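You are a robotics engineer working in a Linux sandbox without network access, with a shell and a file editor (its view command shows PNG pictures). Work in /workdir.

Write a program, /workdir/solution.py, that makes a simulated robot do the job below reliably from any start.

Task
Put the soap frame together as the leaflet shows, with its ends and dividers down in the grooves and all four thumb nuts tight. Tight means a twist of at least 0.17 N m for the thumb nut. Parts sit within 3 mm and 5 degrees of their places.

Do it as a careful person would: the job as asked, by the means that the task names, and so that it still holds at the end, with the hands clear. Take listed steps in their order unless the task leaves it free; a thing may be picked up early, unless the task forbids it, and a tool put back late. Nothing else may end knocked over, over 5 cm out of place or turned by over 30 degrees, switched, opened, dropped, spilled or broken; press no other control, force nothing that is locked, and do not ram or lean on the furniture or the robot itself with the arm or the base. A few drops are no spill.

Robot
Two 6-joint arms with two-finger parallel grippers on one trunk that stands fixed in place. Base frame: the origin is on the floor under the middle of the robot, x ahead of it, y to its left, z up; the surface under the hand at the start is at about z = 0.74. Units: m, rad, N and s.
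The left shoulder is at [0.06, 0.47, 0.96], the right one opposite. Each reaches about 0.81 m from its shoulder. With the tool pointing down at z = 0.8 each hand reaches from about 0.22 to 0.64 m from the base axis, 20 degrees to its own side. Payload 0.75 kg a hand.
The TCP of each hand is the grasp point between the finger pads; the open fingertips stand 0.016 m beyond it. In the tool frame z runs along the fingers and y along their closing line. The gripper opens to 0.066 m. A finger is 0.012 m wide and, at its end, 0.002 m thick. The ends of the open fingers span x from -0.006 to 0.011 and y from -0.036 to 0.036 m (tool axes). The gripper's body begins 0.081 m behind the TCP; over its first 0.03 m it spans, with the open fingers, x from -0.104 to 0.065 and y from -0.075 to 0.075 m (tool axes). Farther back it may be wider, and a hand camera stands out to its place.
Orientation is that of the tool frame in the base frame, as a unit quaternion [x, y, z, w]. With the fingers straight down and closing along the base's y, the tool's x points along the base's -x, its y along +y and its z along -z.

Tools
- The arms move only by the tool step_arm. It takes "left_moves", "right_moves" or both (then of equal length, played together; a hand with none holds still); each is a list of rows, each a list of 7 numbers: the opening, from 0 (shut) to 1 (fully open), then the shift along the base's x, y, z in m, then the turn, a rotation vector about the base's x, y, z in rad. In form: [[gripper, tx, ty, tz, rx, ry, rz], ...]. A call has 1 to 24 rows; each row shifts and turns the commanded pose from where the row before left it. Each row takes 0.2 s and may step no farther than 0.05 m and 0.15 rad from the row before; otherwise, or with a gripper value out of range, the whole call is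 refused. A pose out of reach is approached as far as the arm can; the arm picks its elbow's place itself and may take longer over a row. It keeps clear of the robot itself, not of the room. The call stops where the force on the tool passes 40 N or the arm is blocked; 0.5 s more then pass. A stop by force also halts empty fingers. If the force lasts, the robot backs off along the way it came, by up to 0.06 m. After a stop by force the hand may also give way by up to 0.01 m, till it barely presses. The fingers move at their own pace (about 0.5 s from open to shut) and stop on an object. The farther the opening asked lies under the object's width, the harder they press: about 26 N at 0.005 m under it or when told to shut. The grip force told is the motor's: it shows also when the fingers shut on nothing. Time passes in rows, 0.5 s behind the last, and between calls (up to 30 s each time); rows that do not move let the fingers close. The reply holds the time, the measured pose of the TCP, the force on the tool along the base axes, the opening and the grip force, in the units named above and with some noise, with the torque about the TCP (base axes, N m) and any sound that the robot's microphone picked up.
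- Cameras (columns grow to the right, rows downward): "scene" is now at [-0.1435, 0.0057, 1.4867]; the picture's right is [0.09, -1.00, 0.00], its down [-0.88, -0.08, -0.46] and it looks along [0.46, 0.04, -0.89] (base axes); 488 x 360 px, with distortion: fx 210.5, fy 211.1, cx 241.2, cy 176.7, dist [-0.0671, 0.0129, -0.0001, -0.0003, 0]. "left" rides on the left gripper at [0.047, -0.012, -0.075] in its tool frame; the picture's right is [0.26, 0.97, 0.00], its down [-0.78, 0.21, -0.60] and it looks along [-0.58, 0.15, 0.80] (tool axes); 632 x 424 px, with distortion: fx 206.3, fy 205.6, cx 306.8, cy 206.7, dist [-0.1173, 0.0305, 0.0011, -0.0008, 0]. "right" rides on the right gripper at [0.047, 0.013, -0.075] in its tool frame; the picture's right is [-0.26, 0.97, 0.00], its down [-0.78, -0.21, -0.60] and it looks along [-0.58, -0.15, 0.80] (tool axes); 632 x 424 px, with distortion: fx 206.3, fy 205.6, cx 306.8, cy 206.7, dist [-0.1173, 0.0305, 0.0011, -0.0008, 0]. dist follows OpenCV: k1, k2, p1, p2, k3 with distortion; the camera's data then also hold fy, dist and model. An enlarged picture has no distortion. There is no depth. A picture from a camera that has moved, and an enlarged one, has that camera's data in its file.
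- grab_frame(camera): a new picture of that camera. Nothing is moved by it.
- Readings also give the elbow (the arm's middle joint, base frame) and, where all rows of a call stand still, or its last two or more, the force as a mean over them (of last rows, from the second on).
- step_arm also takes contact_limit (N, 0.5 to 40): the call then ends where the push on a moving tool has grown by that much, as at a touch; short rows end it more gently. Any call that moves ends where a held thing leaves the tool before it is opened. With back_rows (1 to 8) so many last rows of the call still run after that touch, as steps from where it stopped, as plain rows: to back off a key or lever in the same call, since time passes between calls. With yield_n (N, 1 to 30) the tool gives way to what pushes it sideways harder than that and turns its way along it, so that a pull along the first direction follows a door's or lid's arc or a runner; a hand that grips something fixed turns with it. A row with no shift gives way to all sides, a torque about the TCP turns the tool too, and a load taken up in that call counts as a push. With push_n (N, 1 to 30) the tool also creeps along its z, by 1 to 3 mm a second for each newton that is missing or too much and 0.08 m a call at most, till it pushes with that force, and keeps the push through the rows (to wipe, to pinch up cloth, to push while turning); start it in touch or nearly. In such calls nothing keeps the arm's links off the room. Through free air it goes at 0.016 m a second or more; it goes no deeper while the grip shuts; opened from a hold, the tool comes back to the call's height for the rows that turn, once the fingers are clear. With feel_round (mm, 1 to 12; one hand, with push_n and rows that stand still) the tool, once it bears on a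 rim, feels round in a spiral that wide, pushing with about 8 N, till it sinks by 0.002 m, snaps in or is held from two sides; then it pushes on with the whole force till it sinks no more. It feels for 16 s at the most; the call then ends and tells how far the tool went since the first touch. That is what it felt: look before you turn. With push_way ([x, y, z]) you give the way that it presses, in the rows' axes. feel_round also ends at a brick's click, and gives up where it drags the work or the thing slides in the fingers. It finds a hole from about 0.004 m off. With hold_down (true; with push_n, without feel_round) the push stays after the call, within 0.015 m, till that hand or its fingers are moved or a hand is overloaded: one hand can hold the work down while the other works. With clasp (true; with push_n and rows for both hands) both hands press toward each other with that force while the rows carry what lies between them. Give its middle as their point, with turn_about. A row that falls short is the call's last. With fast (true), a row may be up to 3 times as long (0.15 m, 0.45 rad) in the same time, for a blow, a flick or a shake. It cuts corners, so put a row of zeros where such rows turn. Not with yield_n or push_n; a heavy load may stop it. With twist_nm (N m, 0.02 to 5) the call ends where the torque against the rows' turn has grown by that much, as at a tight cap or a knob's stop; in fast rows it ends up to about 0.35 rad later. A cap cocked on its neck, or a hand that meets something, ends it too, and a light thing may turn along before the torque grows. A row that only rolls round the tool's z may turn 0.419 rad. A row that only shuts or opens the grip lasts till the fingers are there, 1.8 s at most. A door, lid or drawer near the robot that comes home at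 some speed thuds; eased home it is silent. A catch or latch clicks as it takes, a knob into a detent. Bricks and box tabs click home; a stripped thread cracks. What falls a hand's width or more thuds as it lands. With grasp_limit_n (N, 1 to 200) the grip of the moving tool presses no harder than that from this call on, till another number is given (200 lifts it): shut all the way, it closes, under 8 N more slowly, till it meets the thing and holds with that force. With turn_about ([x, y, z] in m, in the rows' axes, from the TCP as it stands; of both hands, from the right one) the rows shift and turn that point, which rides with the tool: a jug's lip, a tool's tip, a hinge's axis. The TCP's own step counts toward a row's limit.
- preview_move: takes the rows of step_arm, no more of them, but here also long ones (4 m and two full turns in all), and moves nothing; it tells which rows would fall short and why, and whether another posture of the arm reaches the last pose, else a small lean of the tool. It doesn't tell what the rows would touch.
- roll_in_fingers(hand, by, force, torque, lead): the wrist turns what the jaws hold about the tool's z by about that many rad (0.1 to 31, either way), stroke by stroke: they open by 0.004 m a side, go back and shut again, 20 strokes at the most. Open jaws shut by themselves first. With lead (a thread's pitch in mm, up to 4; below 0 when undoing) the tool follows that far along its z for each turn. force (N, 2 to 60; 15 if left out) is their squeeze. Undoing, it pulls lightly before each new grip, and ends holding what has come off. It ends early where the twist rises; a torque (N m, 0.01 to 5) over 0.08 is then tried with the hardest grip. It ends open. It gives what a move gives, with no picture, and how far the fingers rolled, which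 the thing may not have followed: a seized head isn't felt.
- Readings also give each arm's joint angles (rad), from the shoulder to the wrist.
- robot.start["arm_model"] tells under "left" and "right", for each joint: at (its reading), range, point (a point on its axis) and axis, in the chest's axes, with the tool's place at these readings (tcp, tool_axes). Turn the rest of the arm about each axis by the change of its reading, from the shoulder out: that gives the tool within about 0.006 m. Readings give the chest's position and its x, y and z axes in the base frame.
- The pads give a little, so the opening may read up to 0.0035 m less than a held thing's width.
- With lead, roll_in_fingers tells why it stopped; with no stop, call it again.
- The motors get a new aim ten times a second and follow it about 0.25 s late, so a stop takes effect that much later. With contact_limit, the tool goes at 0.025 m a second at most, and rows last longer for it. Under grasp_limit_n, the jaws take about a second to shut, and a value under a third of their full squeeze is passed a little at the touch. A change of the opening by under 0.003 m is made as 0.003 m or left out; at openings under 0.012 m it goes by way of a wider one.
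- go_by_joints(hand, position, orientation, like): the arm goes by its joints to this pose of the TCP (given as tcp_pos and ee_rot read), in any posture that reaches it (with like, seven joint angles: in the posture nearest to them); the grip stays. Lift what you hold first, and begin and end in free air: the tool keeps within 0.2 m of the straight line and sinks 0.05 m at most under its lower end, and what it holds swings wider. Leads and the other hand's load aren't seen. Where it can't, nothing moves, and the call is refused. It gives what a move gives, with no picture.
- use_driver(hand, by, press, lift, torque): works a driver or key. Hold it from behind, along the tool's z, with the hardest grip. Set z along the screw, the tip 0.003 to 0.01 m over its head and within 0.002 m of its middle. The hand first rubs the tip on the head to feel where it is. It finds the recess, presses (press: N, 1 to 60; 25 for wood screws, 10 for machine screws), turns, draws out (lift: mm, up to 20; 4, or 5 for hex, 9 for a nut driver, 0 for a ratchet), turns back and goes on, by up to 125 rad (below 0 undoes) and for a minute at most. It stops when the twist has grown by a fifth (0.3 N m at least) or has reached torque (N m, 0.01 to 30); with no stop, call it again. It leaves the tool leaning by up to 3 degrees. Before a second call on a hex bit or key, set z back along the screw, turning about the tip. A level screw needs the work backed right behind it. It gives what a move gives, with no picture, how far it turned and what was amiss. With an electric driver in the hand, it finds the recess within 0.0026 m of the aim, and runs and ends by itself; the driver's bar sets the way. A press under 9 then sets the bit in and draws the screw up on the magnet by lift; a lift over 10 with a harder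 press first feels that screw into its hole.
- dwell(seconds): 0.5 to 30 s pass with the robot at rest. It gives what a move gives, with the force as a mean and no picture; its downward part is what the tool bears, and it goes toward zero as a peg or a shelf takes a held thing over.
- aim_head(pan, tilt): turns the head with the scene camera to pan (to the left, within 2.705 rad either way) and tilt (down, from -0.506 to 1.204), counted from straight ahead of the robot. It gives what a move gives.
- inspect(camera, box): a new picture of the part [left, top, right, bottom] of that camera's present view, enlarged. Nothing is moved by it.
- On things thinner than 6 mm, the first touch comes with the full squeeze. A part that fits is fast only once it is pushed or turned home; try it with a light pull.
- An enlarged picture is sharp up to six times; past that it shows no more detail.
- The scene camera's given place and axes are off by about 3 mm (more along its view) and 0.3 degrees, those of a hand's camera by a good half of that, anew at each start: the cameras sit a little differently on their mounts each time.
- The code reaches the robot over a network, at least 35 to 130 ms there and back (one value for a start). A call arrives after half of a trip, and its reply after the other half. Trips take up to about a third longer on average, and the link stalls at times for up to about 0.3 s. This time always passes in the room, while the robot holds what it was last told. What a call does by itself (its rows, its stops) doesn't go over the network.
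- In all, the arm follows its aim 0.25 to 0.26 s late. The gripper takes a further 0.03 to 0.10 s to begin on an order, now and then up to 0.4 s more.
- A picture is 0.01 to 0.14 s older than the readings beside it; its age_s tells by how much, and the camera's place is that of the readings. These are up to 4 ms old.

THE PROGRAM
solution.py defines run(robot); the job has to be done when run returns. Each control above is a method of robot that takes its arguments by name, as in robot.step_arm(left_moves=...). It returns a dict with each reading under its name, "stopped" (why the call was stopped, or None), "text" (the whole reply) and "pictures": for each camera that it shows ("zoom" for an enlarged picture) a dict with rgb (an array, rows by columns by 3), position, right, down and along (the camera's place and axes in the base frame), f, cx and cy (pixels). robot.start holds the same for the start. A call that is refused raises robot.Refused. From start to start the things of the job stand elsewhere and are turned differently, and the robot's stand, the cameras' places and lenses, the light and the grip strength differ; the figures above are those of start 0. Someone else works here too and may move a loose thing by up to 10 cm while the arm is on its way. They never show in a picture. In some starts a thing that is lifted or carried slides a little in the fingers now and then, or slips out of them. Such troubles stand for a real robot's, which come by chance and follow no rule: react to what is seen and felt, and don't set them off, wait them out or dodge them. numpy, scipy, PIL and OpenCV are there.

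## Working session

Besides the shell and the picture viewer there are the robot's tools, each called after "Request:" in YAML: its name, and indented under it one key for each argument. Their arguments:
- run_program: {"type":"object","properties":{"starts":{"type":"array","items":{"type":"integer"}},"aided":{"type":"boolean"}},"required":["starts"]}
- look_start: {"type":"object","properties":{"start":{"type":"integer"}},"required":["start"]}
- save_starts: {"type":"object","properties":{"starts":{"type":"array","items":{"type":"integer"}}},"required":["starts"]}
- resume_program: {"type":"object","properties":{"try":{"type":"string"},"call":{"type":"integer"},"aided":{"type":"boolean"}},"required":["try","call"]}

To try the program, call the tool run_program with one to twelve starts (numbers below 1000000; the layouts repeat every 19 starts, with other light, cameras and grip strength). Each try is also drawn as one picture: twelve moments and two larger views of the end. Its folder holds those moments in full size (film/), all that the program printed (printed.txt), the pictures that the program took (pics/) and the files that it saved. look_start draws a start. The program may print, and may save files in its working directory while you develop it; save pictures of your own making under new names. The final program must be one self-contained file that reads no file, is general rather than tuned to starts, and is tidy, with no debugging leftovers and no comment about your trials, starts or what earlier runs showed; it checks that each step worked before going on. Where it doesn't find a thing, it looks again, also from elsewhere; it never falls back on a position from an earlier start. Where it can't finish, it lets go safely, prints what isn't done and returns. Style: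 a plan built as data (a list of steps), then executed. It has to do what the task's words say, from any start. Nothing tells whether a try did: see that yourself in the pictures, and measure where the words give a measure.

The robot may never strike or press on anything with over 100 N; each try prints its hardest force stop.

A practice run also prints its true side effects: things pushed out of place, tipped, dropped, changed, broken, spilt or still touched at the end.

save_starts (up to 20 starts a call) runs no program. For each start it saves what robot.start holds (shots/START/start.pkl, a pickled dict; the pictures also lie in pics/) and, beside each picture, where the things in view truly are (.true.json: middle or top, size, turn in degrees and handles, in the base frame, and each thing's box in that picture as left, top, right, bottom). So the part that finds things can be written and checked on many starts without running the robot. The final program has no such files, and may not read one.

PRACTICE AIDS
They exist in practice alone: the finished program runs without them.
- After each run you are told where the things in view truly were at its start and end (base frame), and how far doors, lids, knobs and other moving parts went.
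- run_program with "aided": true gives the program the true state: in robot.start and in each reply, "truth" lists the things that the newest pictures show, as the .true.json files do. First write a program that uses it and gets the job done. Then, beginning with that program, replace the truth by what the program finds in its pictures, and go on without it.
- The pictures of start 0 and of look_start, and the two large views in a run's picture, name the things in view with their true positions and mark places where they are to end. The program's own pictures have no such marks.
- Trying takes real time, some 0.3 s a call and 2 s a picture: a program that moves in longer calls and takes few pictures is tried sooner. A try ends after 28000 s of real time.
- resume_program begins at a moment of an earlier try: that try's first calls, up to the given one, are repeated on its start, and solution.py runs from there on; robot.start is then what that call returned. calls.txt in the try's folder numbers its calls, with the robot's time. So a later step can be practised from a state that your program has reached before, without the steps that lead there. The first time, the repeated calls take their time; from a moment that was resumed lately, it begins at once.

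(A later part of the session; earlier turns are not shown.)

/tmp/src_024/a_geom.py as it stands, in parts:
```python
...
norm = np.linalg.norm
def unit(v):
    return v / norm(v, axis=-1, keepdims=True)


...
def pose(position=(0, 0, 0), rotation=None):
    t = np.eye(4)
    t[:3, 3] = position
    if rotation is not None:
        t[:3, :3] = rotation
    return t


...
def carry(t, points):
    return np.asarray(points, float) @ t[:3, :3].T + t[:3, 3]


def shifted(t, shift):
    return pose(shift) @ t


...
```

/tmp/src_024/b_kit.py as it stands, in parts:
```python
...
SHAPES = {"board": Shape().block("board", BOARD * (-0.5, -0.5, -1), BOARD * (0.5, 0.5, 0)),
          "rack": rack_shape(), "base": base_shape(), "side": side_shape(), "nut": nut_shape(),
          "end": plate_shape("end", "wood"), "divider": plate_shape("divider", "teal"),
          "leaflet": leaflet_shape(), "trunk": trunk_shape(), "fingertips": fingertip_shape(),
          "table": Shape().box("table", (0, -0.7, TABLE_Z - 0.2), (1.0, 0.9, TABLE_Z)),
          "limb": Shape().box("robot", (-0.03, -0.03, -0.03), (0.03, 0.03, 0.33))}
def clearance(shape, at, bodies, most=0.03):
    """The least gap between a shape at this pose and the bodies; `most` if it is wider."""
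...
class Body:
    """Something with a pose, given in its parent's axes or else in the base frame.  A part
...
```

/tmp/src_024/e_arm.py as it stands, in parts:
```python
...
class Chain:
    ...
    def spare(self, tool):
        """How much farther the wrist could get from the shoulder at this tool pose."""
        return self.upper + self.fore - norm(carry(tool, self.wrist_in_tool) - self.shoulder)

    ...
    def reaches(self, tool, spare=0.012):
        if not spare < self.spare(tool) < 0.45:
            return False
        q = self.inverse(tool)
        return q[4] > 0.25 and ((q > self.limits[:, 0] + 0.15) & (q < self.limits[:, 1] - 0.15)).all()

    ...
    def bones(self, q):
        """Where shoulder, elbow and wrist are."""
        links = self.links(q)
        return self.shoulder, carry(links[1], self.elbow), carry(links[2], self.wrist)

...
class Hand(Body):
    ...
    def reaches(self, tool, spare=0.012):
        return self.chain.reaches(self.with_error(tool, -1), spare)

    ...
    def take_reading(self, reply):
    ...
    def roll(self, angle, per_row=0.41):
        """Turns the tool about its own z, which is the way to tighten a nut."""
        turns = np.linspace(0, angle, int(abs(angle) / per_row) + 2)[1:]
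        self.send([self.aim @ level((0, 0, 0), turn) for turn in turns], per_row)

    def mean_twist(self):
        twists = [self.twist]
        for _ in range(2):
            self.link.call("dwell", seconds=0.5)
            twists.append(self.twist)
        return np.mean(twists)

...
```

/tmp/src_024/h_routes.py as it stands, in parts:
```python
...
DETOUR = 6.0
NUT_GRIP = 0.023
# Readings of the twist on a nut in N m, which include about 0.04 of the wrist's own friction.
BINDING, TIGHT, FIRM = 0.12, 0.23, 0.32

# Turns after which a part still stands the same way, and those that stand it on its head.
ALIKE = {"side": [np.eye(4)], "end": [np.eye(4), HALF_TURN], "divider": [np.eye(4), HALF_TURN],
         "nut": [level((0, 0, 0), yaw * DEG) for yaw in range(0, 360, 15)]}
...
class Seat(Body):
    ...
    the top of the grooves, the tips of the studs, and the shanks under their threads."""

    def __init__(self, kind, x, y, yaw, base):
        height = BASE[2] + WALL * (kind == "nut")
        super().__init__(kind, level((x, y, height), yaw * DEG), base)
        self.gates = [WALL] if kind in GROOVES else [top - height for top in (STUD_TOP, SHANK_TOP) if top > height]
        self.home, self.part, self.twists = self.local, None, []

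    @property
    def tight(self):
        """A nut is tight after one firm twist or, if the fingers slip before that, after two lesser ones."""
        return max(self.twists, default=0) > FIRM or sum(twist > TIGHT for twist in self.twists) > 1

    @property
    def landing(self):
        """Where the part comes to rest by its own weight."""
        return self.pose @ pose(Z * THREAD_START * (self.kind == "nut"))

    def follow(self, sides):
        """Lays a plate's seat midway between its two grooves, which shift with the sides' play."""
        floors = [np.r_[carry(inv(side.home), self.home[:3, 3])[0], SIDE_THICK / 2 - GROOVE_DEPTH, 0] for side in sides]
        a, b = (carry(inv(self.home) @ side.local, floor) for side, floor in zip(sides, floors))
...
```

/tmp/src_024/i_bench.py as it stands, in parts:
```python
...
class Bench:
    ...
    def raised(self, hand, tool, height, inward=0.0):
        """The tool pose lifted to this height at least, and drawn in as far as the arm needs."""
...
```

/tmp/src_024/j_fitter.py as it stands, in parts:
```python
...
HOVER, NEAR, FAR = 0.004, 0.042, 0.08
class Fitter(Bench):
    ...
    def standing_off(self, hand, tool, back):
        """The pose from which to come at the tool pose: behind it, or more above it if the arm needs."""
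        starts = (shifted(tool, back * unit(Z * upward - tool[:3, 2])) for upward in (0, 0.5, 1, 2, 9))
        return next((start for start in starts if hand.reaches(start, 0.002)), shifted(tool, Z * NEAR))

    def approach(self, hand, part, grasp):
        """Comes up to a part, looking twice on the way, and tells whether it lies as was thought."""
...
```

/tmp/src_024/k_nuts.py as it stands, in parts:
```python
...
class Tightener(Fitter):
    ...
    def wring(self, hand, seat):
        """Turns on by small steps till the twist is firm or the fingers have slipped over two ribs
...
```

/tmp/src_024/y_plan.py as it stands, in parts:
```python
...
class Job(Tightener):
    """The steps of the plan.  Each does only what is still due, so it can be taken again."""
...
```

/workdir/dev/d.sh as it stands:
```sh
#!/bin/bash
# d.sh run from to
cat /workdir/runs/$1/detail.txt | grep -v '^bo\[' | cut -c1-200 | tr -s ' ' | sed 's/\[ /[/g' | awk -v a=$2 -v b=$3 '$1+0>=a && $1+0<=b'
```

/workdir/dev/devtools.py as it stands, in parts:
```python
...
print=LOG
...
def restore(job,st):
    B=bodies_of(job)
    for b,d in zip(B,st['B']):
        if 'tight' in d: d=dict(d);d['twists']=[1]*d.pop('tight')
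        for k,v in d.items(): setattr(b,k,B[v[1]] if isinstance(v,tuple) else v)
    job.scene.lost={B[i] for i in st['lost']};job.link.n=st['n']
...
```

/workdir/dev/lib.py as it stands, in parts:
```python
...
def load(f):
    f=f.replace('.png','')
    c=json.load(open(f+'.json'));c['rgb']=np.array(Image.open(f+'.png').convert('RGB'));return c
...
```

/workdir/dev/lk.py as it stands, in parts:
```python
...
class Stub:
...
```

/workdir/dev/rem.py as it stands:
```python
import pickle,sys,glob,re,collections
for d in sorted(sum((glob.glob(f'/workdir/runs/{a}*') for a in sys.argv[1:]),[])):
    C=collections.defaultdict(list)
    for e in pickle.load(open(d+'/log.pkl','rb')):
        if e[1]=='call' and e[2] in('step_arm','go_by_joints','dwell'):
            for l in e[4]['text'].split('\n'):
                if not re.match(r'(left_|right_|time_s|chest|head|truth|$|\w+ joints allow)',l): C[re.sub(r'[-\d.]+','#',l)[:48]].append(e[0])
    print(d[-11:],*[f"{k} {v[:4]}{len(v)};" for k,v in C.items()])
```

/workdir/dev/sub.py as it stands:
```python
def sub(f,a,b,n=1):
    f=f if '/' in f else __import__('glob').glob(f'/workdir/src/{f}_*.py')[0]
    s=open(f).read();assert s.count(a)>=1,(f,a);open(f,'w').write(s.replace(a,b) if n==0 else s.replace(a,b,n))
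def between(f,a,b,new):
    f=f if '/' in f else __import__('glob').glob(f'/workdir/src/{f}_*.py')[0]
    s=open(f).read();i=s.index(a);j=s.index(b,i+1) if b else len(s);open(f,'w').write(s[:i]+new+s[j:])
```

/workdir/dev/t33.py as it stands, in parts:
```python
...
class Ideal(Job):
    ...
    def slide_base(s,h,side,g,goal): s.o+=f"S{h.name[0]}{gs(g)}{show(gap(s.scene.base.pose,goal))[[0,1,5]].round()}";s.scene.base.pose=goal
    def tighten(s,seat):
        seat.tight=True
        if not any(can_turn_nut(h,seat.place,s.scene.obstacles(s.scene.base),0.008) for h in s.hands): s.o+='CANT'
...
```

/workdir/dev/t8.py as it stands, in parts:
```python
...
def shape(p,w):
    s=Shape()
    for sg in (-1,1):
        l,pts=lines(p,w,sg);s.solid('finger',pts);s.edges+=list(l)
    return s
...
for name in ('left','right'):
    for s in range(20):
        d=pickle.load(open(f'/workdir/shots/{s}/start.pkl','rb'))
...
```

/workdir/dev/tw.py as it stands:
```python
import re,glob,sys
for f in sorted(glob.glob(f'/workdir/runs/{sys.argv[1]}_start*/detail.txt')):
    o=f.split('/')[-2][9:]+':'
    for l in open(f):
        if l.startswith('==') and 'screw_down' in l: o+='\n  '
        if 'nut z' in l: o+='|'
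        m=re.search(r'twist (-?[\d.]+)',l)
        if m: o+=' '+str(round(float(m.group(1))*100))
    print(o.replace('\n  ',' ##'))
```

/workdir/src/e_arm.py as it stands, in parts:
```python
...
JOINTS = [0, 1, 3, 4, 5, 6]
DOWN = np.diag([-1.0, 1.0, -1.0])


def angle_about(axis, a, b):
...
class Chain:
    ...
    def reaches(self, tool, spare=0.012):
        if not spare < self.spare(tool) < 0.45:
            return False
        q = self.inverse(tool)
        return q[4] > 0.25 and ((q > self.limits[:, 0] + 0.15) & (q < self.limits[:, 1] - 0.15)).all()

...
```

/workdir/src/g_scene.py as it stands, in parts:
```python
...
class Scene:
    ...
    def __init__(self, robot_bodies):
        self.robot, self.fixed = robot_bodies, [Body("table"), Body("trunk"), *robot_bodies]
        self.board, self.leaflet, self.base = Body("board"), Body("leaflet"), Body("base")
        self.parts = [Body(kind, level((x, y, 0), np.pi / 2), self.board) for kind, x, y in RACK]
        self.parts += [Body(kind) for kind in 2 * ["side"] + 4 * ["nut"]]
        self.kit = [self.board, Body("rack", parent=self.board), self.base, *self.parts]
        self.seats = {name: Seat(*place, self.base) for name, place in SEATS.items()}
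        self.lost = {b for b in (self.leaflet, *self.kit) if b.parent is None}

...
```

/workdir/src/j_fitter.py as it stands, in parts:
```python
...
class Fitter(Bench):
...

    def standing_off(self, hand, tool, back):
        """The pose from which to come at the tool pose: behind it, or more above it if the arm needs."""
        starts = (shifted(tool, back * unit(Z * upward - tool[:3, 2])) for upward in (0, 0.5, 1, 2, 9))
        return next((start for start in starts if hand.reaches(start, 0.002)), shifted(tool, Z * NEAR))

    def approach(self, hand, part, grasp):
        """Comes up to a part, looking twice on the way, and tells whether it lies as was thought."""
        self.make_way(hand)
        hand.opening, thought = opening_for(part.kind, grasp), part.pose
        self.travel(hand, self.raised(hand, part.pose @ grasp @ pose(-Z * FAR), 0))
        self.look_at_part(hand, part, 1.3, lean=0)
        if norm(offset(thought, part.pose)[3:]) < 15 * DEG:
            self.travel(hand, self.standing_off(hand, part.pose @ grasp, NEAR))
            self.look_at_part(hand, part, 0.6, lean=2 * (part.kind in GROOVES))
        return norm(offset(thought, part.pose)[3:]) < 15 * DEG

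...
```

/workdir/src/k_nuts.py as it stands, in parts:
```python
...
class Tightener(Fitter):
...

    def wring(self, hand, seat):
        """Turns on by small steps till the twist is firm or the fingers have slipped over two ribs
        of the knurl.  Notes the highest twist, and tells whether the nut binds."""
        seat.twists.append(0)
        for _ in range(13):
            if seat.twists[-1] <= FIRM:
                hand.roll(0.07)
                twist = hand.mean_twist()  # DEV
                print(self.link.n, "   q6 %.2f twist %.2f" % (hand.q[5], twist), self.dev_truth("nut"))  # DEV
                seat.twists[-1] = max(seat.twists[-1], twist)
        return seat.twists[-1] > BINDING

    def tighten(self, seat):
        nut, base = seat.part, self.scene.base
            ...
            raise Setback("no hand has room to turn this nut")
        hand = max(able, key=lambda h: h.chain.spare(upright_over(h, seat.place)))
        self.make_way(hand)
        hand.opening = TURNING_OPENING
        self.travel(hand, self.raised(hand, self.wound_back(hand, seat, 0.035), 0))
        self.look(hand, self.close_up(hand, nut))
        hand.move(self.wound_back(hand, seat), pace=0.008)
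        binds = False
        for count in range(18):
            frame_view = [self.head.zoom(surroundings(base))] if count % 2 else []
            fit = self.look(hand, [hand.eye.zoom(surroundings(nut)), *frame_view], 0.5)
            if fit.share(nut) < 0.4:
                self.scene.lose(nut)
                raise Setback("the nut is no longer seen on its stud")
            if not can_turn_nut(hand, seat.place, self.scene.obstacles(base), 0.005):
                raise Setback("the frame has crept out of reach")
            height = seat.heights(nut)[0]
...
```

```bash
cd /workdir && export OMP_NUM_THREADS=1; cat dev/t34.py | head -20; cat > dev/t46.py <<'E'
import sys
A=[];LIB=1
exec(open('/workdir/dev/t34.py').read())
T=SHAPES['trunk']
def near(shape,at):
    w=carry(at,shape.wire);o=[]
    for pl,*_ in T.solids:
        d=(pl[:,:3]@w.T+pl[:,3:]).max(0);o.append((d.min(),w[d.argmin()],shape.wire[d.argmin()]))
    i=int(np.argmin([x[0] for x in o]));return (i,)+o[i]
for d in sorted(glob.glob('/workdir/runs/02[1-4]_start*')):
    job=Job(Stub(pickle.load(open(d+'/start.pkl','rb'))));out=[];bad=[]
    for e in pickle.load(open(d+'/log.pkl','rb')):
        if e[1]=='call' and e[2]=='step_arm':
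            h=job.hands['right_moves' in e[3]]
            if e[4][h.name+'_tcp_pos'][0]>0.36: continue
            h.take_reading(e[4]);r=near(h.shape,h.read)
            (bad if 'would meet' in e[4]['text'] else out).append((round(r[1]*1000),e[0],h.name[0],r[0],r[2]*1000,r[3]*1000,h.chain.bones(h.q)[2]*1000))
    print(d[-11:],*min(out,key=lambda o:o[0]),*['\n   BAD '+' '.join(map(str,b)) for b in bad[:1]])
E
python3 dev/t46.py 2>&1 | tr -s ' '
```

```text
exec(open('/workdir/dev/lk.py').read())
def open_state(run,n):
    job=Job(Stub(pickle.load(open(f"/workdir/runs/{run}/start.pkl",'rb'))))
    st=pickle.load(open(f'/workdir/runs/{run}/state{n:04d}.pkl','rb'));restore(job,st);job.dev_step=0
    P,R=run_data(run);m=n
    while 'left_tcp_pos' not in R[m]: m-=1
    for h in job.hands: h.take_reading(R[m])
    return job
if __name__=='__main__' and not globals().get('LIB'):
  for n in (205,220):
    job=open_state('020_start15',n);L,R=job.hands
    r=Router(job.hands,job.scene,job.scene.seats['first end'])
    print(n,job.scene.base.place,yaw_of(job.scene.base.pose)/DEG,r.seat.place)
    for h in job.hands: print(h.name,[(round(c),gs(g)) for c,g in r.table(h,0)])
    c=r.next_action();print(c.cost,c.action)
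    if R.held:
        print(show(offset(grasps_of('end')[0],R.grasp)),carry(R.grasp,PAD)/MM)
        g=R.grasp
    else: g=c.arguments[3];o=r.onward(R,g,1);print(o.action,gs(o.arguments[2]),carry(g,PAD)/MM)
    for c,on in r.table(L,0):
/021_start5 60 673 l 0 [253.5 11.2 884.9] [-25. -75. -91.7] [324.6 31.7 996.4]
022_start21 7 164 r 0 [199.8 -77.4 830.1] [ 65. 25. -81.] [161.2 -99.8 960.4]
022_start22 8 256 r 0 [ 201.5 -131.6 830.9] [ 65. -25. -76.7] [ 155.2 -106.9 962.3]
022_start26 14 781 r 0 [207.3 -5.3 836.1] [ 30. 75. -73.] [287.1 -29.8 961.2]
022_start27 11 856 l 0 [203.6 135.7 835.7] [ 8.8 24.4 16. ] [ 233.8 143. 1050.7]
022_start30 14 186 r 0 [ 207. -119.6 837.5] [ 65. 25. -85.3] [ 163. -143.6 961.8]
022_start32 22 141 l 0 [215.4 -85.7 847.4] [-113. 23. -97.9] [280. -71.1 986.3]
022_start33 43 70 l 0 [236.1 195.9 855.3] [-27. -47. -50.] [ 282.9 227.8 1004.1]
022_start34 12 236 r 0 [ 201.8 -122.6 836.8] [ 65. -25. -68.] [165.4 -98.2 979.2]
022_start35 -3 235 r 0 [189.7 -74.3 811.7] [ 65. 25. -94.] [133.6 -96.8 923. ] 
 BAD -2 231 r 0 [187.5 -87.2 823.1] [ 65. 25. -72.3] [ 107.3 -106.4 942.7]
022_start37 11 628 r 0 [201.3 -29.3 836.4] [ 30. 75. -73.] [272.9 -36. 968.5]
023_start39 2 1149 r 0 [195.1 -28.3 817.5] [ 65. -25. -94.] [156.7 1.2 934.5]
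023_start41 7 235 r 0 [ 200.2 -128. 832. ] [ 65. -25. -72.3] [ 150.5 -105.4 966.6]
023_start42 13 169 l 0 [199. -51.3 838.1] [-113. -23. -93.] [264.3 -71.3 979.6]
023_start43 17 775 r 0 [210.4 -81.8 840.9] [ 30. 75. -91.7] [ 282.5 -151.1 931.7]
023_start46 11 63 l 0 [202.7 468.6 836.3] [ 19.2 -41.5 -31.9] [ 247.4 454.6 1003.8]
023_start47 20 185 l 0 [210.7 -53.8 845.5] [-113. -23. -93.] [278. -68.8 986.6]
023_start48 4 79 l 0 [197.4 307.6 828.4] [-14.6 -37.9 -23.2] [239.5 349.8 999.5]
023_start49 14 176 r 0 [ 204.9 -117.8 839.1] [ 65. 25. -81.] [ 156.9 -142.6 965.8]
023_start52 13 904 l 0 [206.1 12.8 837.5] [ 30. 75. -73.] [266.7 -30. 968.2]
023_start55 20 334 r 0 [ 202.4 -116.8 844.9] [ 65. 25. -68.] [ 148. -134.8 982.5]
024_start47 18 138 l 0 [210.6 -52.2 843.4] [-113. -23. -93.] [277.4 -68.1 984.7]
024_start57 18 607 l 0 [211.5 61.6 843. ] [ 65. 25. -72.3] [276.4 41.7 971.4]
024_start59 -14 189 r 0 [179.1 -77.1 809.5] [ 65. 25. -94.] [124.9 -96.3 922.4] 
 BAD 2 169 r 0 [ 169.7 -129.2 826.7] [ 65. -25. -68.] [ 93.3 -109.2 953.2]
024_start63 14 296 r 0 [207.5 -89.8 837.9] [ 65. 25. -76.7] [ 155.2 -111.1 967.6]
024_start64 16 352 l 0 [ 208.8 -127.8 839.3] [ 65. -25. -76.7] [ 191.9 -104.6 977.8]
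024_start69 14 240 r 0 [206.3 -70.3 838.7] [ 65. 25. -85.3] [170.5 -90. 966.3]
024_start70 6 165 r 0 [189.6 -91.6 830.7] [ 65. 25. -68.] [ 136.5 -115.1 968. ]
024_start72 16 219 r 0 [ 209. -121.3 828.9] [ 65. -25. -94.] [189.6 -97.6 951.8]
024_start73 -13 249 r 0 [180.5 -71.8 812. ] [ 65. 25. -94.] [121.7 -93.5 922. ] 
 BAD -3 247 r 0 [186.7 -84.2 822.1] [ 65. 25. -72.3] [ 106.3 -108.8 940.5]
024_start75 13 1004 r 0 [206.5 -19.1 837.7] [ -2.1 75. -73. ] [273.2 -35.1 968.1]
```

```bash
cd /workdir && export OMP_NUM_THREADS=1; cat > dev/t47.py <<'E'
import sys
A=[];LIB=1
exec(open('/workdir/dev/t34.py').read())
T=SHAPES['trunk']
def near(shape,at):
    w=carry(at,shape.wire);o=[]
    for pl,*_ in T.solids:
        d=(pl[:,:3]@w.T+pl[:,3:]).max(0);o.append((d.min(),w[d.argmin()],shape.wire[d.argmin()]))
    i=int(np.argmin([x[0] for x in o]));return (i,)+o[i]
for d in sorted(glob.glob(f'/workdir/runs/{sys.argv[1]}_start*')):
    job=Job(Stub(pickle.load(open(d+'/start.pkl','rb'))));out=[]
    S={int(f[-8:-4]):f for f in glob.glob(d+'/look*.pkl')+glob.glob(d+'/state*.pkl')}
    for e in pickle.load(open(d+'/log.pkl','rb')):
        if e[1]=='call' and e[2]=='step_arm':
            h=job.hands['right_moves' in e[3]]
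            if e[4][h.name+'_tcp_pos'][0]>0.36: continue
            h.take_reading(e[4])
            if near(h.shape,h.read)[1]>0.03: continue
            restore(job,pickle.load(open(S[min(k for k in S if k>e[0]+1)],'rb')));h.take_reading(e[4]);r=near(h.shape,h.pose)
            out.append((round(r[1]*1000),e[0],h.name[0],r[0],r[2]*1000,r[3]*1000))
    print(d[-11:],*min(out,key=lambda o:o[0],default=()))
E
python3 dev/t47.py '02[34]' 2>&1 | tr -s ' '
```

```text
023_start39 -1 1149 r 0 [191.7 -27.9 811.8] [ 65. -25. -94.]
023_start41 10 235 r 0 [ 200.5 -129. 834.9] [ 65. -25. -76.7]
023_start42 14 169 l 0 [196.6 -53.2 839.3] [-113. -23. -93.]
023_start43 15 783 r 0 [ 208.2 -135.1 838.9] [ 30. 75. -96.3]
023_start46 11 63 l 0 [204.3 467.1 835.8] [ 19.2 -41.5 -31.9]
023_start47 18 185 l 0 [210.2 -97.3 842.7] [-113. 23. -97.9]
023_start48 6 79 l 0 [197.5 307.6 830.7] [-14.6 -37.9 -23.2]
023_start49 11 176 r 0 [ 201.9 -117.3 835.7] [ 65. 25. -76.7]
023_start52 18 904 l 0 [210.9 13.2 840.9] [ 30. 75. -77.7]
023_start55 19 334 r 0 [ 194.9 -121.4 843.8] [ 65. 25. -68.]
024_start47 13 807 l 0 [203.2 -7.9 837.9] [ 30. -75. -73.]
024_start57 24 605 l 0 [216.8 16. 845.5] [ 65. -25. -81.]
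024_start59 -10 189 r 0 [183.2 -68.8 813.5] [ 65. 25. -94.]
024_start63 8 296 r 0 [ 200.8 -138.1 830.8] [ 65. -25. -68.]
024_start64 21 352 l 0 [213.8 -74.5 842.3] [ 65. 25. -81.]
024_start69 9 240 r 0 [ 200.9 -111.3 834.4] [ 65. -25. -76.7]
024_start70 5 165 r 0 [196.6 -90.1 830.1] [ 65. 25. -68.]
024_start72 14 219 r 0 [ 206.5 -122.3 831.2] [ 65. -25. -94.]
024_start73 -7 249 r 0 [186. -69.3 814.5] [ 65. 25. -94.]
024_start75 24 1001 r 0 [217.4 -49.3 845.2] [ 30. 75. -73.]
```

View /workdir/runs/024_start73/film.png

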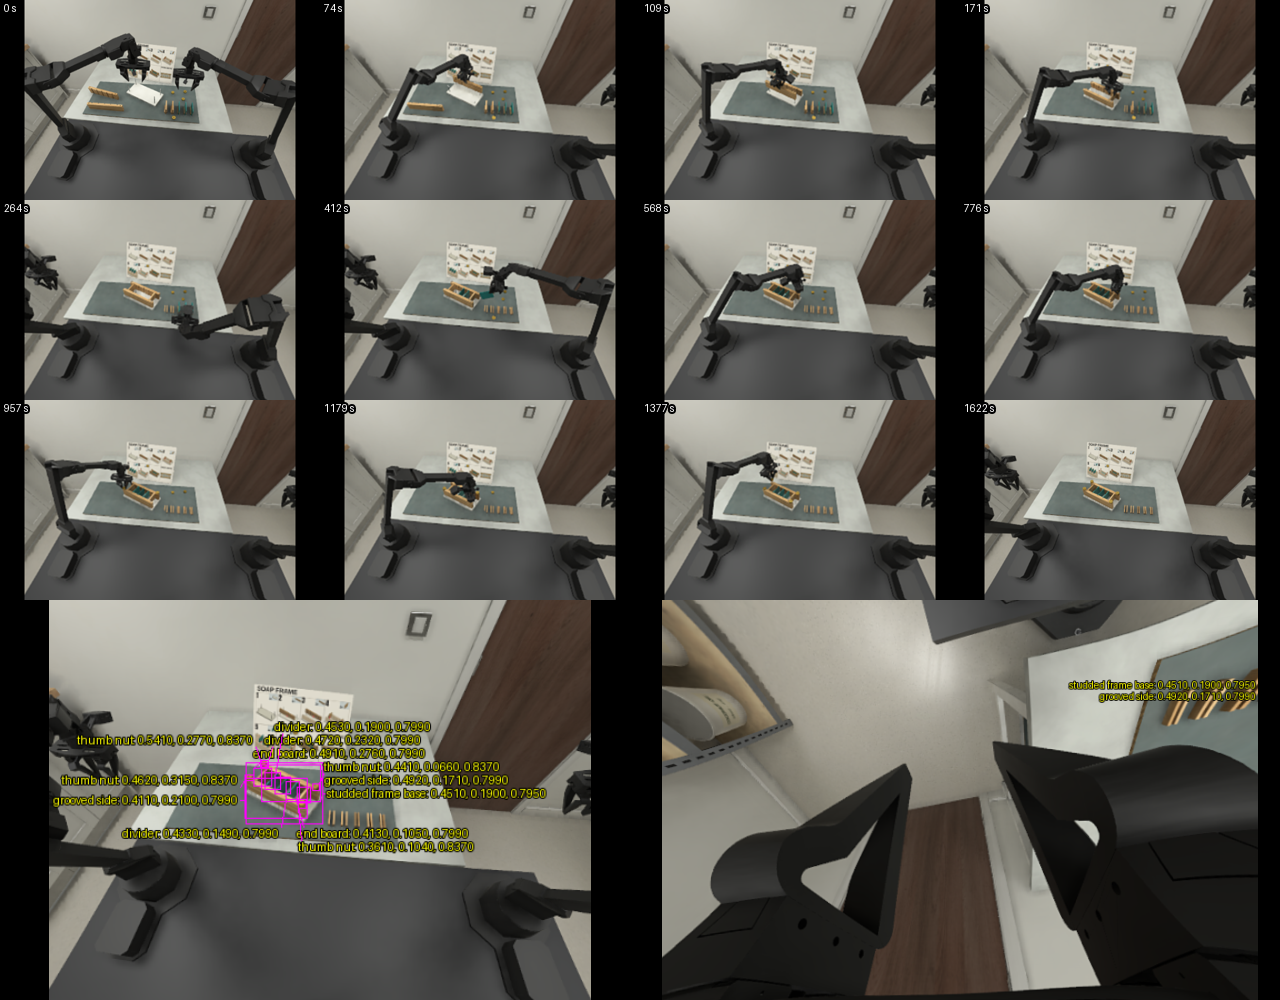

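```bash
cd /workdir && dev/d.sh 024_start72 440 640 | grep -v "look [lr]" | cut -c1-150; echo; dev/d.sh 024_start47 1195 1450 | grep -v "look [lr]" | cut -c1-150
```

```text
442 t483 hand_over right 10 (10,12)
457 closed in [-0. -1.1 0.7 -0.3 0. 0.1]
464 t506 insert left 2 (10,11)
484 settled in 8 [1.7 0.2 65.6 0.1 -0.4 -0.1] sunk [-0.8 0.4 55.4 0.3 0.7 -0.1]
487 seen [-0.8 0.5 56.2 0.2 0.6 -0.1]
488 down [1.1 -0.5 40. -0.2 -0.1 0. ]
489 down [1.6 -0.8 26.5 -0.2 -0.1 0. ]
490 down [1.3 -0.6 11.8 -0.1 0. -0.1]
491 down [1.4 -0.5 4.5 -0.1 0. -0.1]
492 down [1.5 -0.5 -0.4 -0.1 -0.2 -0.1]
499 left at [1.8 -0.5 0. 0. -0.1 -0. ]
499 t0 pick right 3 (-1,-20)
509 closed in [-0.1 -0.8 -0.7 0.2 -0.1 -0.4]
513 t560 insert right 2 (0,-20)
525 settled in 3 [0.7 -0.1 16.6 -0. -0.3 0.1] sunk [-0.2 0.1 11.4 -0.1 0.1 0.3]
525 CAUGHT
534 settled in 3 [0.7 0.4 17.5 -0.1 -0.5 0.1] sunk [-0.9 0.2 12.2 -0.1 0.2 0.2]
534 CAUGHT
542 settled in 2 [1.2 -0. 17.7 0.2 -0.2 0.6] sunk [0.6 -0.2 11.4 0.1 0.2 0.5]
542 CAUGHT
552 settled in 4 [1.2 -0.4 18.7 -0.2 -0.5 -0.3] sunk [-0.6 -0.2 11.2 -0.2 0.3 -0.2]
552 CAUGHT
566 settled in 8 [-1.5 -0.9 18.3 -0.3 -0.4 -0.9] sunk [-2.9 -1. 12.3 -0.2 0.4 -1. ]
566 CAUGHT
573 settled in 1 [0.7 0. 17.1 0.2 -0.3 0.5] sunk [0.3 -0.4 11.1 0.1 0. 0.6]
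573 CAUGHT
581 settled in 2 [1.7 -0.9 16.6 0.1 -0.1 -0.1] sunk [-0.8 0.5 12.5 0.3 0.7 0. ]
581 CAUGHT
591 settled in 4 [0.7 -0.6 17. -0.1 -0.5 0.6] sunk [-0.8 -0.4 12.5 -0.1 -0.2 0.7]
591 CAUGHT
592 place first nut: the nut does not enter its seat
602 survey lost [] leaflet [753.3 11.4] -91
606 t0 insert right 3 (-1,-15)
618 settled in 3 [1. -0.4 18.5 -0.1 -0.5 -0.8] sunk [-0.5 -0.4 9.1 -0.3 0.4 -0.8]
621 seen [0.2 -0.3 9.4 -0.2 -2.3 -0.4]
628 left at [0.3 -0.1 6.4 -0.6 -0.3 0.1]

1200 settled in 2 [-0.4 -0. 0.4 0. -0.1 0.1] nut z 3.70 sh 0.81 T[0.26, 0.193, 0.84]121,0
1211 settled in 1 [0. 0.4 0.3 -0.1 -0.2 0.3] nut z 2.79 sh 0.81 T[0.26, 0.193, 0.839]170,0
1222 settled in 2 [-0.4 -0. 0.1 0.1 -0. -0.1] nut z 1.40 sh 0.86 T[0.259, 0.194, 0.838]-135,0
1250 settled in 1 [0.4 0.3 -0.9 0.2 -0.1 0.6] nut z 1.05 sh 0.75 T[0.26, 0.194, 0.837]-79,0
1265 settled in 2 [-0.4 -0.3 -0.1 -0.2 -0.2 1.1] nut z 0.91 sh 0.81 T[0.259, 0.194, 0.837]-99,0
1271 q6 2.62 twist 0.04 T[0.259, 0.194, 0.837]-99,0
1274 q6 2.56 twist 0.24 T[0.259, 0.194, 0.837]-99,0
1277 q6 2.50 twist 0.27 T[0.259, 0.194, 0.837]-100,0
1280 q6 2.42 twist 0.29 T[0.259, 0.194, 0.837]-100,0
1283 q6 2.35 twist 0.23 T[0.259, 0.194, 0.837]-100,0
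1286 q6 2.27 twist 0.13 T[0.259, 0.194, 0.837]-100,0
1289 q6 2.20 twist 0.15 T[0.259, 0.194, 0.837]-100,0
1292 q6 2.13 twist 0.12 T[0.259, 0.195, 0.837]-100,0
1295 q6 2.07 twist 0.31 T[0.259, 0.195, 0.837]-101,0
1298 q6 1.99 twist 0.19 T[0.259, 0.195, 0.837]-101,0
1301 q6 1.90 twist -0.05 T[0.259, 0.195, 0.837]-101,0
1304 q6 1.84 twist 0.03 T[0.259, 0.195, 0.837]-101,0
1307 q6 1.76 twist 0.02 T[0.259, 0.196, 0.837]-101,0
1315 settled in 2 [0.1 -0.3 -0. 0. 0.1 -0. ] nut z 1.20 sh 0.83 T[0.259, 0.196, 0.837]-101,0
1321 q6 2.62 twist -0.07 T[0.259, 0.195, 0.837]-101,0
1324 q6 2.57 twist 0.04 T[0.259, 0.195, 0.837]-101,0
1327 q6 2.50 twist 0.12 T[0.259, 0.195, 0.837]-101,0
1330 q6 2.44 twist 0.26 T[0.259, 0.195, 0.837]-101,0
1333 q6 2.37 twist 0.27 T[0.259, 0.196, 0.837]-102,0
1336 q6 2.28 twist 0.06 T[0.259, 0.196, 0.837]-102,0
1339 q6 2.22 twist 0.13 T[0.259, 0.196, 0.837]-102,0
1342 q6 2.15 twist 0.16 T[0.259, 0.196, 0.837]-102,0
1345 q6 2.08 twist 0.09 T[0.259, 0.196, 0.837]-102,0
1348 q6 2.00 twist 0.12 T[0.259, 0.197, 0.837]-103,0
1351 q6 1.93 twist -0.01 T[0.259, 0.197, 0.837]-103,0
1354 q6 1.86 twist 0.00 T[0.259, 0.197, 0.837]-103,0
1357 q6 1.79 twist -0.01 T[0.259, 0.197, 0.837]-103,0
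1364 place fourth nut: no nut is found that an arm can bring to its seat
1373 survey lost [] leaflet [753.6 8.4] -97
1373 t0 pick left 7 (-1,-40)
1384 closed in [-0.3 -0.7 0.2 0.3 0. -0. ]
1388 t1424 insert left 3 (-1,-40)
1405 settled in 8 [1.1 -1.1 17.1 -0.7 -0.2 -0.6] sunk [0.5 -0.4 11.5 -0.1 -0.1 -0.8]
1405 CAUGHT
1417 settled in 6 [0. -0.2 16.9 -0.2 -0.3 0.3] sunk [-1. 0.5 10.9 0.1 0. 0.5]
1420 seen [-0.1 0.6 10.5 0.2 0.2 0.5]
1427 left at [-0.6 -0.2 6.4 -0.2 -0.8 -0. ]
1438 settled in 2 [-0.3 -0.4 -0. -0. 0.1 -0. ] nut z 6.31 sh 0.76 T[0.504, 0.148, 0.843]-120,0
1448 settled in 0 [0.6 -0.2 0.3 0. -0.1 0.3] nut z 5.57 sh 0.86 T[0.504, 0.148, 0.842]-68,0
```

```bash
cd /workdir && python3 - <<'E'
exec(open('/workdir/dev/sub.py').read())
between('j','    def standing_off(','    def approach(','''    def standing_off(self, hand, tool, back):
        """The pose from which to come at the tool pose: behind it, or as much higher as the arm's
        reach and the robot's own deck demand."""
        for upward in (0, 0.5, 1, 2, 99):
            start = shifted(tool, back * unit(Z * upward - tool[:3, 2]))
            if hand.reaches(start, 0.002) and clearance(hand.shape, start, [self.scene.trunk]) > back / 4:
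                break
        return start

''')
sub('j','self.raised(hand, part.pose @ grasp @ pose(-Z * FAR), 0)','self.raised(hand, self.standing_off(hand, part.pose @ grasp, FAR), 0)')
sub('g','''        self.robot, self.fixed = robot_bodies, [Body("table"), Body("trunk"), *robot_bodies]
        self.board, self.leaflet, self.base = Body("board"), Body("leaflet"), Body("base")
''','''        self.trunk, self.board, self.leaflet, self.base = map(Body, ("trunk", "board", "leaflet", "base"))
        self.robot, self.fixed = robot_bodies, [Body("table"), self.trunk, *robot_bodies]
''')
sub('e','''        if not spare < self.spare(tool) < 0.45:
''','''        if not spare < self.spare(tool) < 0.45 or norm(carry(tool, self.wrist_in_tool)[:2]) < TRUNK_ROOM:
''')
sub('e','''DOWN = np.diag([-1.0, 1.0, -1.0])
''','''DOWN = np.diag([-1.0, 1.0, -1.0])
TRUNK_ROOM = 0.162
''')
between('h','# Readings of the twist','\n# Turns after','')
between('h','    @property\n    def tight','    @property\n    def landing','''    @property
    def tight(self):
        """Readings scatter, so the twists on a nut have to exceed the limit by a margin in all."""
        return sum(max(twist - TIGHT - WRIST_FRICTION, 0) for twist in self.twists) > TWIST_MARGIN

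''')
sub('h','NUT_GRIP = 0.023\n','NUT_GRIP = 0.023\nTIGHT, BINDING, WRIST_FRICTION, TWIST_MARGIN = 0.17, 0.13, 0.035, 0.17\n')
between('k','    def wring(','    def tighten(','''    def wring(self, hand, seat):
        """Turns on by small steps till the nut is tight or the fingers have slipped over two ribs
        of its knurl.  Notes the highest twist, and tells whether the nut binds."""
        seat.twists.append(0)
        for _ in range(13):
            hand.roll(0.07)
            seat.twists[-1] = max(seat.twists[-1], twist := hand.mean_twist())
            print(self.link.n, "   q6 %.2f twist %.2f" % (hand.q[5], twist), self.dev_truth("nut"))  # DEV
            if seat.tight:
                break
        return seat.twists[-1] > TIGHT

''')
sub('k','range(18)','range(20)')
E
cat > dev/cfg_strip.py <<'E'
STOP=11
RESUME=('024_start57',427)
TWIST_MARGIN=1.3
E
./build.sh dev/cfg_strip.py; sed -n 1,12p src/h_routes.py; (export OMP_NUM_THREADS=1; timeout 560 python3 dev/t33.py 2 16 13 1 0 3 4 5 6 2>&1 | cut -c1-260 > /tmp/t33a.txt &  timeout 560 python3 dev/t33.py 7 8 9 10 11 12 14 15 17 18 2>&1 | cut -c1-260 > /tmp/t33b.txt; wait); cat /tmp/t33a.txt /tmp/t33b.txt
```

```text
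# ---------------------------------------------------------------- choosing grasps and routes

Choice = collections.namedtuple("Choice", "cost action arguments")
NO_WAY = Choice(np.inf, None, ())
DETOUR = 6.0
NUT_GRIP = 0.023
TIGHT, BINDING, WRIST_FRICTION, TWIST_MARGIN = 0.17, 0.13, 0.035, 0.17

# Turns after which a part still stands the same way, and those that stand it on its head.
ALIKE = {"side": [np.eye(4)], "end": [np.eye(4), HALF_TURN], "divider": [np.eye(4), HALF_TURN],
         "nut": [level((0, 0, 0), yaw * DEG) for yaw in range(0, 360, 15)]}
UPENDED = pose(Z * WALL, DOWN)
Traceback (most recent call last):
  File "/workdir/dev/t33.py", line 25, in <module>
    try: f(j,*a);break
         ~^^^^^^
  File "/workdir/src/y_plan.py", line 76, in screw_down
    self.tighten(seat)
    ~~~~~~~~~~~~^^^^^^
  File "/workdir/dev/t33.py", line 17, in tighten
    seat.tight=True
    ^^^^^^^^^^
AttributeError: property 'tight' of 'Seat' object has no setter
Traceback (most recent call last):
  File "/workdir/dev/t33.py", line 25, in <module>
    try: f(j,*a);break
         ~^^^^^^
  File "/workdir/src/y_plan.py", line 76, in screw_down
    self.tighten(seat)
    ~~~~~~~~~~~~^^^^^^
  File "/workdir/dev/t33.py", line 17, in tighten
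    seat.tight=True
    ^^^^^^^^^^
AttributeError: property 'tight' of 'Seat' object has no setter
```

Request:
resume_program:
  try: "024_start57"
  call: 427
  aided: true

```text
start 57: the program ran to its end; ended at 914 s after 431 calls; force stops 0; side effects: none; picture: runs/025_start57/film.png
truly, at the start (base frame, m): studded frame base middle [0.429, 0.133, 0.795], turned 165.0 degrees; grooved side middle [0.367, 0.494, 0.779], turned 115.0 degrees; grooved side middle [0.512, 0.455, 0.779], turned -90.0 degrees; end board middle [0.343, -0.011, 0.779], turned -90.0 degrees; end board middle [0.343, -0.057, 0.779], turned -90.0 degrees; divider middle [0.343, -0.103, 0.779], turned -90.0 degrees; divider middle [0.343, -0.149, 0.779], turned -90.0 degrees; divider middle [0.343, -0.195, 0.779], turned -90.0 degrees; thumb nut middle [0.532, -0.2, 0.757], turned -163.0 degrees; thumb nut middle [0.57, -0.094, 0.757], turned 151.0 degrees; thumb nut middle [0.419, -0.24, 0.757], turned -116.0 degrees; thumb nut middle [0.268, -0.073, 0.757], turned -89.0 degrees; soap frame work board middle [0.422, 0.174, 0.751], turned -90.0 degrees
truly, at the end (base frame, m): studded frame base middle [0.402, 0.2, 0.795], turned 163.0 degrees; grooved side middle [0.415, 0.242, 0.799], turned 163.0 degrees; grooved side middle [0.389, 0.157, 0.799], turned -17.0 degrees; end board middle [0.312, 0.226, 0.799], turned 163.0 degrees; end board middle [0.492, 0.174, 0.799], turned -17.0 degrees; divider middle [0.446, 0.187, 0.799], turned -17.0 degrees; divider middle [0.402, 0.2, 0.799], turned -17.0 degrees; divider middle [0.357, 0.213, 0.799], turned -17.0 degrees; thumb nut middle [0.532, -0.2, 0.757], turned -163.0 degrees; thumb nut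 middle [0.57, -0.094, 0.757], turned 151.0 degrees; thumb nut middle [0.419, -0.24, 0.757], turned -116.0 degrees; thumb nut middle [0.277, 0.191, 0.837], turned 56.0 degrees; soap frame work board middle [0.423, 0.174, 0.751], turned -90.0 degrees
real 884 cpu 13
```

```bash
cd /workdir && export OMP_NUM_THREADS=1; python3 dev/tw.py 025; python3 dev/ang.py 025; python3 dev/rem.py 025; sed -i 's/seat.tight=True/seat.twists=[1]/' dev/t33.py; (timeout 560 python3 dev/t33.py 2 16 13 1 0 3 4 5 6 2>&1 | cut -c1-260 > /tmp/t33a.txt &  timeout 560 python3 dev/t33.py 7 8 9 10 11 12 14 15 17 18 2>&1 | cut -c1-260 > /tmp/t33b.txt; wait); cat /tmp/t33a.txt /tmp/t33b.txt
```

```text
57: ##||||||||| 7 14 24 40 34 46 40 10 19 29 34 18 4| 17 10 4 26 31 35 36 36 29 13 5 21 33| 22 14 21 7 27 34 37 35 28 23 19 33 33| 28 27 16 14 10 19 31 45 38 25 17 20 26| 33 27 36 22 11 14 24 24 43 34 23 22 26| 37 39 30 19 23 7 12 34 41 31 39 9 22| 22 33
57: | 13:7 14:40 16:34 17:46 18:10 | 19:17 20:35 21:36 22:21 | 22:22 23:27 24:37 25:28 | 26:28 27:31 28:38 | 29:33 30:24 | 30:37 31:39 32:34 33:31 | 33:22 34:33
[(12, np.float64(0.07)), (14, np.float64(0.24)), (16, np.float64(0.4)), (18, np.float64(0.24))]
025_start57
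2  s:1L s:1LSl[-21.  39. -10.] e:2L(12) e:14Rc> d:13Rc> d:13R(28,42)> d:14Rc> n:3L(-1,-20) n:4R(1,30) n:13R_1L n:4R(-1,-30) 19s
16  s:1L s:2LSl[-18.   8. -10.] e:1L e:3L(12) d:14Rc> d:14R(-28,-60)> d:14R(-28,-60)> n:2L(-10) n:4R(-1,-30) n:14R(-10)_2L(10) n:4R(-1,-30) 16s
13  s:1L s:1LSl[-10.  39.  10.] e:5L(10,-24) e:7R(-10,30) d:13R(-28,-60)> d:13Rc> d:13Rc> n:6L(-1,-40) n:2R(10) n:14R_2L n:5R(1,30) 20s
1  s:4L(24) s:2L(12)MOVE_ASIDE1L_Sl[-33. 117.  50.] e:14R(-28,-60)> e:14R(-28,-60)> d:14Rc> d:14R(-28,-60)> d:15R(-28,-60)> n:1L n:14R(-10)_2L n:5R(1,30) n:20R(-2,-50)_2L 33s
0  s:1L s:1LSl[-43.  73.  10.] e:2L e:3L(12) d:13Rc> d:13Rc> d:14R(28,36)> n:2L(10) n:13R_1L n:13R_1L n:15R(-1,-20)_1L 29s
3  s:1L s:1L e:1L e:2L d:3L(-10,24) d:13Rc> d:14Rc> n:1L n:6R(2,50) n:14R(-10)_2L(-10) n:MAKE_ROOMSl(23,0)[-40.  -0. -10.]6L(-1,-40) 16s
4  s:1L s:1L e:2L(12) e:11L(-30) d:12R(-28,-60)> d:12Rc> d:14R(28,42)> n:1L n:3R(-1,-20) n:6L(-1,-40) n:3R(-1,-20) 12s
5  s:1L(12) s:3L(12) e:14Rc> e:1R d:13R(28,42)> d:4R(-10,30) d:2R(12) n:6R(-1,-40) n:2R(10) n:14R_1L n:MAKE_ROOMSl(-23,0)[-40.  20. -10.]5R(-1,-30) 17s
6  s:1L s:1LSl[-21.  39. -10.] e:2L(12) e:6L(-24) d:13Rc> d:13Rc> d:14Rc> n:1L n:3L(-1,-20) n:13R(10)_1L n:7R(-1,-40) 17s
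7  s:1L s:2L e:1L e:2L(-10,12) d:12R(-28,-60)> d:13Rc> d:14R(28,42)> n:2L n:2L(-10) n:15R(1,20)_2L n:4R(-1,-30) 20s
8  s:1L s:2LSl[-1. 20. 10.] e:1L e:2L(-12) d:4R(-24) d:7R(-10,36) d:12R(-28,-60)> n:2R(-10) n:2L n:3L(-1,-20) n:9R(1,40) 17s
9  s:1L s:2LSl[ -1. 122.  20.] e:8L(-10,30) e:16R(-28,-42)> d:13R(-28,-60)> d:13Rc> d:13Rc> n:7L(-1,-40) n:4R(1,20) n:14R(-10)_2L n:10R(1,40) 24s
10  s:1L s:4L(-12) e:1L e:1L d:2L(12) d:12R(-28,-60)> d:13Rc> n:2L(-10) n:5R(1,30) n:15R(-1,-20)_2L(-10) n:16L(1,30) 16s
11  s:1L s:1LSl[-18. -22.   0.] e:15Rc> e:1R d:13R(28,42)> d:4R(-10,24) d:2R(12) n:2L(1,20) n:2R(-10) n:49R(-2,-50)_9L(-1,-40) n:2R(10) 20s
12  s:1L s:1L e:1L e:1L d:2L(12) d:13Rc> d:14Rc> n:3L(-1,-20) n:3L(-1,-20) n:4R(-1,-30) n:16R(-1,-30)_2L(-10) 13s
14  s:3L(24) s:1LSl[  9. 121.  30.] e:4R(12) e:14Rc> d:13R(-28,-60)> d:13R(-28,-60)> d:13Rc> n:2R(-10) n:14R_2L n:2R(1,20) n:14R_2L 29s
15  s:1L s:4L(24)Sl[-78.  82. -20.] e:14Rc> e:19R(-28,-42)> d:12R(-28,-60)> d:13R(-28,-60)> d:13Rc> n:2L(-10) n:3L(-1,-20) n:13R(10)_1L n:4R(-1,-20) 21s
17  s:1L s:1LSl[-7. 44. 10.] e:2L e:4L(-10,24) d:13Rc> d:14Rc> d:14R(28,36)> n:1L n:14R(-10)_1L n:14R(-10)_2L n:16R(-1,-30)_1L 23s
18  s:1L s:2L(12)Sl[-11.  79.  30.] e:14Rc> e:7R(10,-30) d:13R(-28,-60)> d:13Rc> d:13Rc> n:14R(-10)_2L n:2R(-10) n:14R(-10)_2L(-10) n:3R(-1,-20) 26s
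```

```bash
cd /workdir && dev/d.sh 024_start73 165 250 | cut -c1-150; python3 - <<'E'
import pickle
for e in pickle.load(open('runs/024_start73/log.pkl','rb')):
    if e[1]=='call' and 176<=e[0]<=198 and e[2]=='step_arm':
        r=e[4];T=[t for t in r.get('truth') or [] if 'end' in t['name']]
        print(e[0],len(list(e[3].values())[0]),r['time_s'],r['left_tcp_pos'],r['left_width'],r['left_finger_force'],[(t['centre'],t['tilt']) for t in T][-1:])
E
grep -hE "^[0-9]+ (place|screw_down).*(slipped|left the tool|not seen in)" runs/02[0-4]_start*/detail.txt | cut -c1-75 | sed 's/an arm was stopped: stopped in//' | tr '\n' ';'
```

```text
168 look l derr [-0.4 -0.3 2. -0.7 -0.3 0.7] sh 0.98 end:1.00
170 look l derr [0.2 -0.2 -0.3 -0.1 -0.1 -0.4] sh 0.91 end:0.96
171 closed in [-0.7 -1.4 1.1 -0.2 -0.3 -0.3]
177 t191 insert left 1 (-1,13)
183 look l derr [0.3 1.7 -0.9 1.4 0.1 -0.1] sh 0.96
183 place second end: the end has slipped in the left fingers
192 survey lost [] leaflet [765.9 165.1] -97
193 place second end: an arm was stopped: stopped in row 8 (left hand): the held thing left the tool; the commanded pose is now the measured one
202 survey lost [] leaflet [765.9 165.1] -97
202 t0 pick left 1 (0,0)
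204 look l derr [-0.2 0.9 1.1 -1.2 -0.1 -1.1] sh 0.95 end:1.00
206 look l derr [-0.1 -1.7 -0.5 0.1 -0.1 -0.4] sh 0.99 end:0.99
207 closed in [-1.2 0.4 0.4 0.2 -0.2 -0.1]
213 t228 insert left 1 (-0,0)
217 look l derr [0.1 0.4 -0.3 0.6 0.3 1.4] sh 0.98
221 look l derr [-0.3 -0.2 -0.4 -0.1 -0.1 -0.2] sh 0.97
230 settled in 8 [2.6 0.2 63.8 -0. -0.8 -0.3] sunk [0.5 0.5 56.2 0. 0.1 -0.3]
233 look l derr [0.3 0.2 -0.2 -0. 0.2 -0.1] sh 0.96
233 seen [0.4 0.3 55.8 -0.3 0.2 -0.4]
234 down [-0.7 -0.1 39.8 -0.2 0.3 0.2]
235 down [-1.4 -0.5 23.9 -0.1 0.5 0.1]
236 down [-1.5 -0.1 7.8 0. 0.4 -0.2]
237 down [-1.4 -0.3 2.8 -0.1 0.3 0.1]
238 down [-1.4 -0.2 0.1 0. 0.3 0.1]
245 look l derr [0. -0.4 0.7 -0. -0. 0.1] sh 0.93 end:0.82
245 left at [-1.2 -0.6 -0.1 0.1 -0.7 -0.3]
245 t0 pick right 14 (-28,-60)
248 look r derr [-6.5 -4.1 -2.7 -0.9 -2.8 -0.3] sh 0.93 divider:1.00
250 look r derr [-0. -0.1 0.2 0.1 0.1 0. ] sh 0.93 divider:0.91
176 4 189.1 [0.3655, -0.0467, 0.8327] 0.0078 21.2 [([0.368, -0.05, 0.79], 3)]
177 4 190.8 [0.3598, -0.0377, 0.906] 0.0078 21.0 [([0.363, -0.04, 0.863], 3)]
178 3 192.1 [0.3548, -0.0284, 0.9483] 0.0078 21.1 [([0.358, -0.031, 0.905], 3)]
179 22 197.1 [0.5031, 0.2777, 0.9485] 0.0078 21.0 [([0.5, 0.279, 0.904], 1)]
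180 3 198.3 [0.5022, 0.2746, 0.9089] 0.0078 21.2 [([0.499, 0.276, 0.864], 1)]
184 4 200.6 [0.5041, 0.2732, 0.9384] 0.0078 21.0 [([0.501, 0.274, 0.894], 1)]
185 4 202.0 [0.5046, 0.2726, 1.0017] 0.0078 20.5 [([0.502, 0.273, 0.956], 1)]
186 15 205.6 [0.2495, 0.5999, 1.0543] 0.0078 21.3 [([0.251, 0.603, 1.011], 13)]
193 19 210.0 [0.3812, 0.48, 1.0492] 0.0 15.8 [([0.375, 0.51, 0.779], 0)]
194 1 211.0 [0.3812, 0.48, 1.0492] 0.022 0.0 [([0.374, 0.51, 0.779], 0)]
195 6 212.8 [0.2505, 0.5988, 1.0516] 0.022 0.1 [([0.374, 0.51, 0.779], 0)]
357 place first divider: the divider is not seen in the right fingers;355 place second divider: the divider has slipped in the left fingers;967 place fourth nut: the right arm was stopped: stopped in row 1 (right ha;1085 place fourth nut: the nut has slipped in the right fingers;1108 place fourth nut: the nut has slipped in the right fingers;1127 place fourth nut: the nut has slipped in the right fingers;1146 place fourth nut: the nut has slipped in the right fingers;1165 place fourth nut: the nut has slipped in the right fingers;1213 screw_down fourth nut: the left arm was stopped: stopped in row 1 (lef;553 screw_down first nut:  row 6 (left hand):;829 place second nut:  row 4 (left hand): the;1282 screw_down third nut:  row 1 (left hand);1343 screw_down third nut:  row 1 (left hand);756 place third nut:  row 4 (right hand): the;371 place third divider: the divider has slipped in the right fingers;1161 place fourth nut:  row 4 (left hand): th;586 place second nut:  row 1 (left hand): the;392 place second divider: the divider has slipped in the left fingers;183 place second end: the end has slipped in the left fingers;193 place second end:  row 8 (left hand): the;
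```

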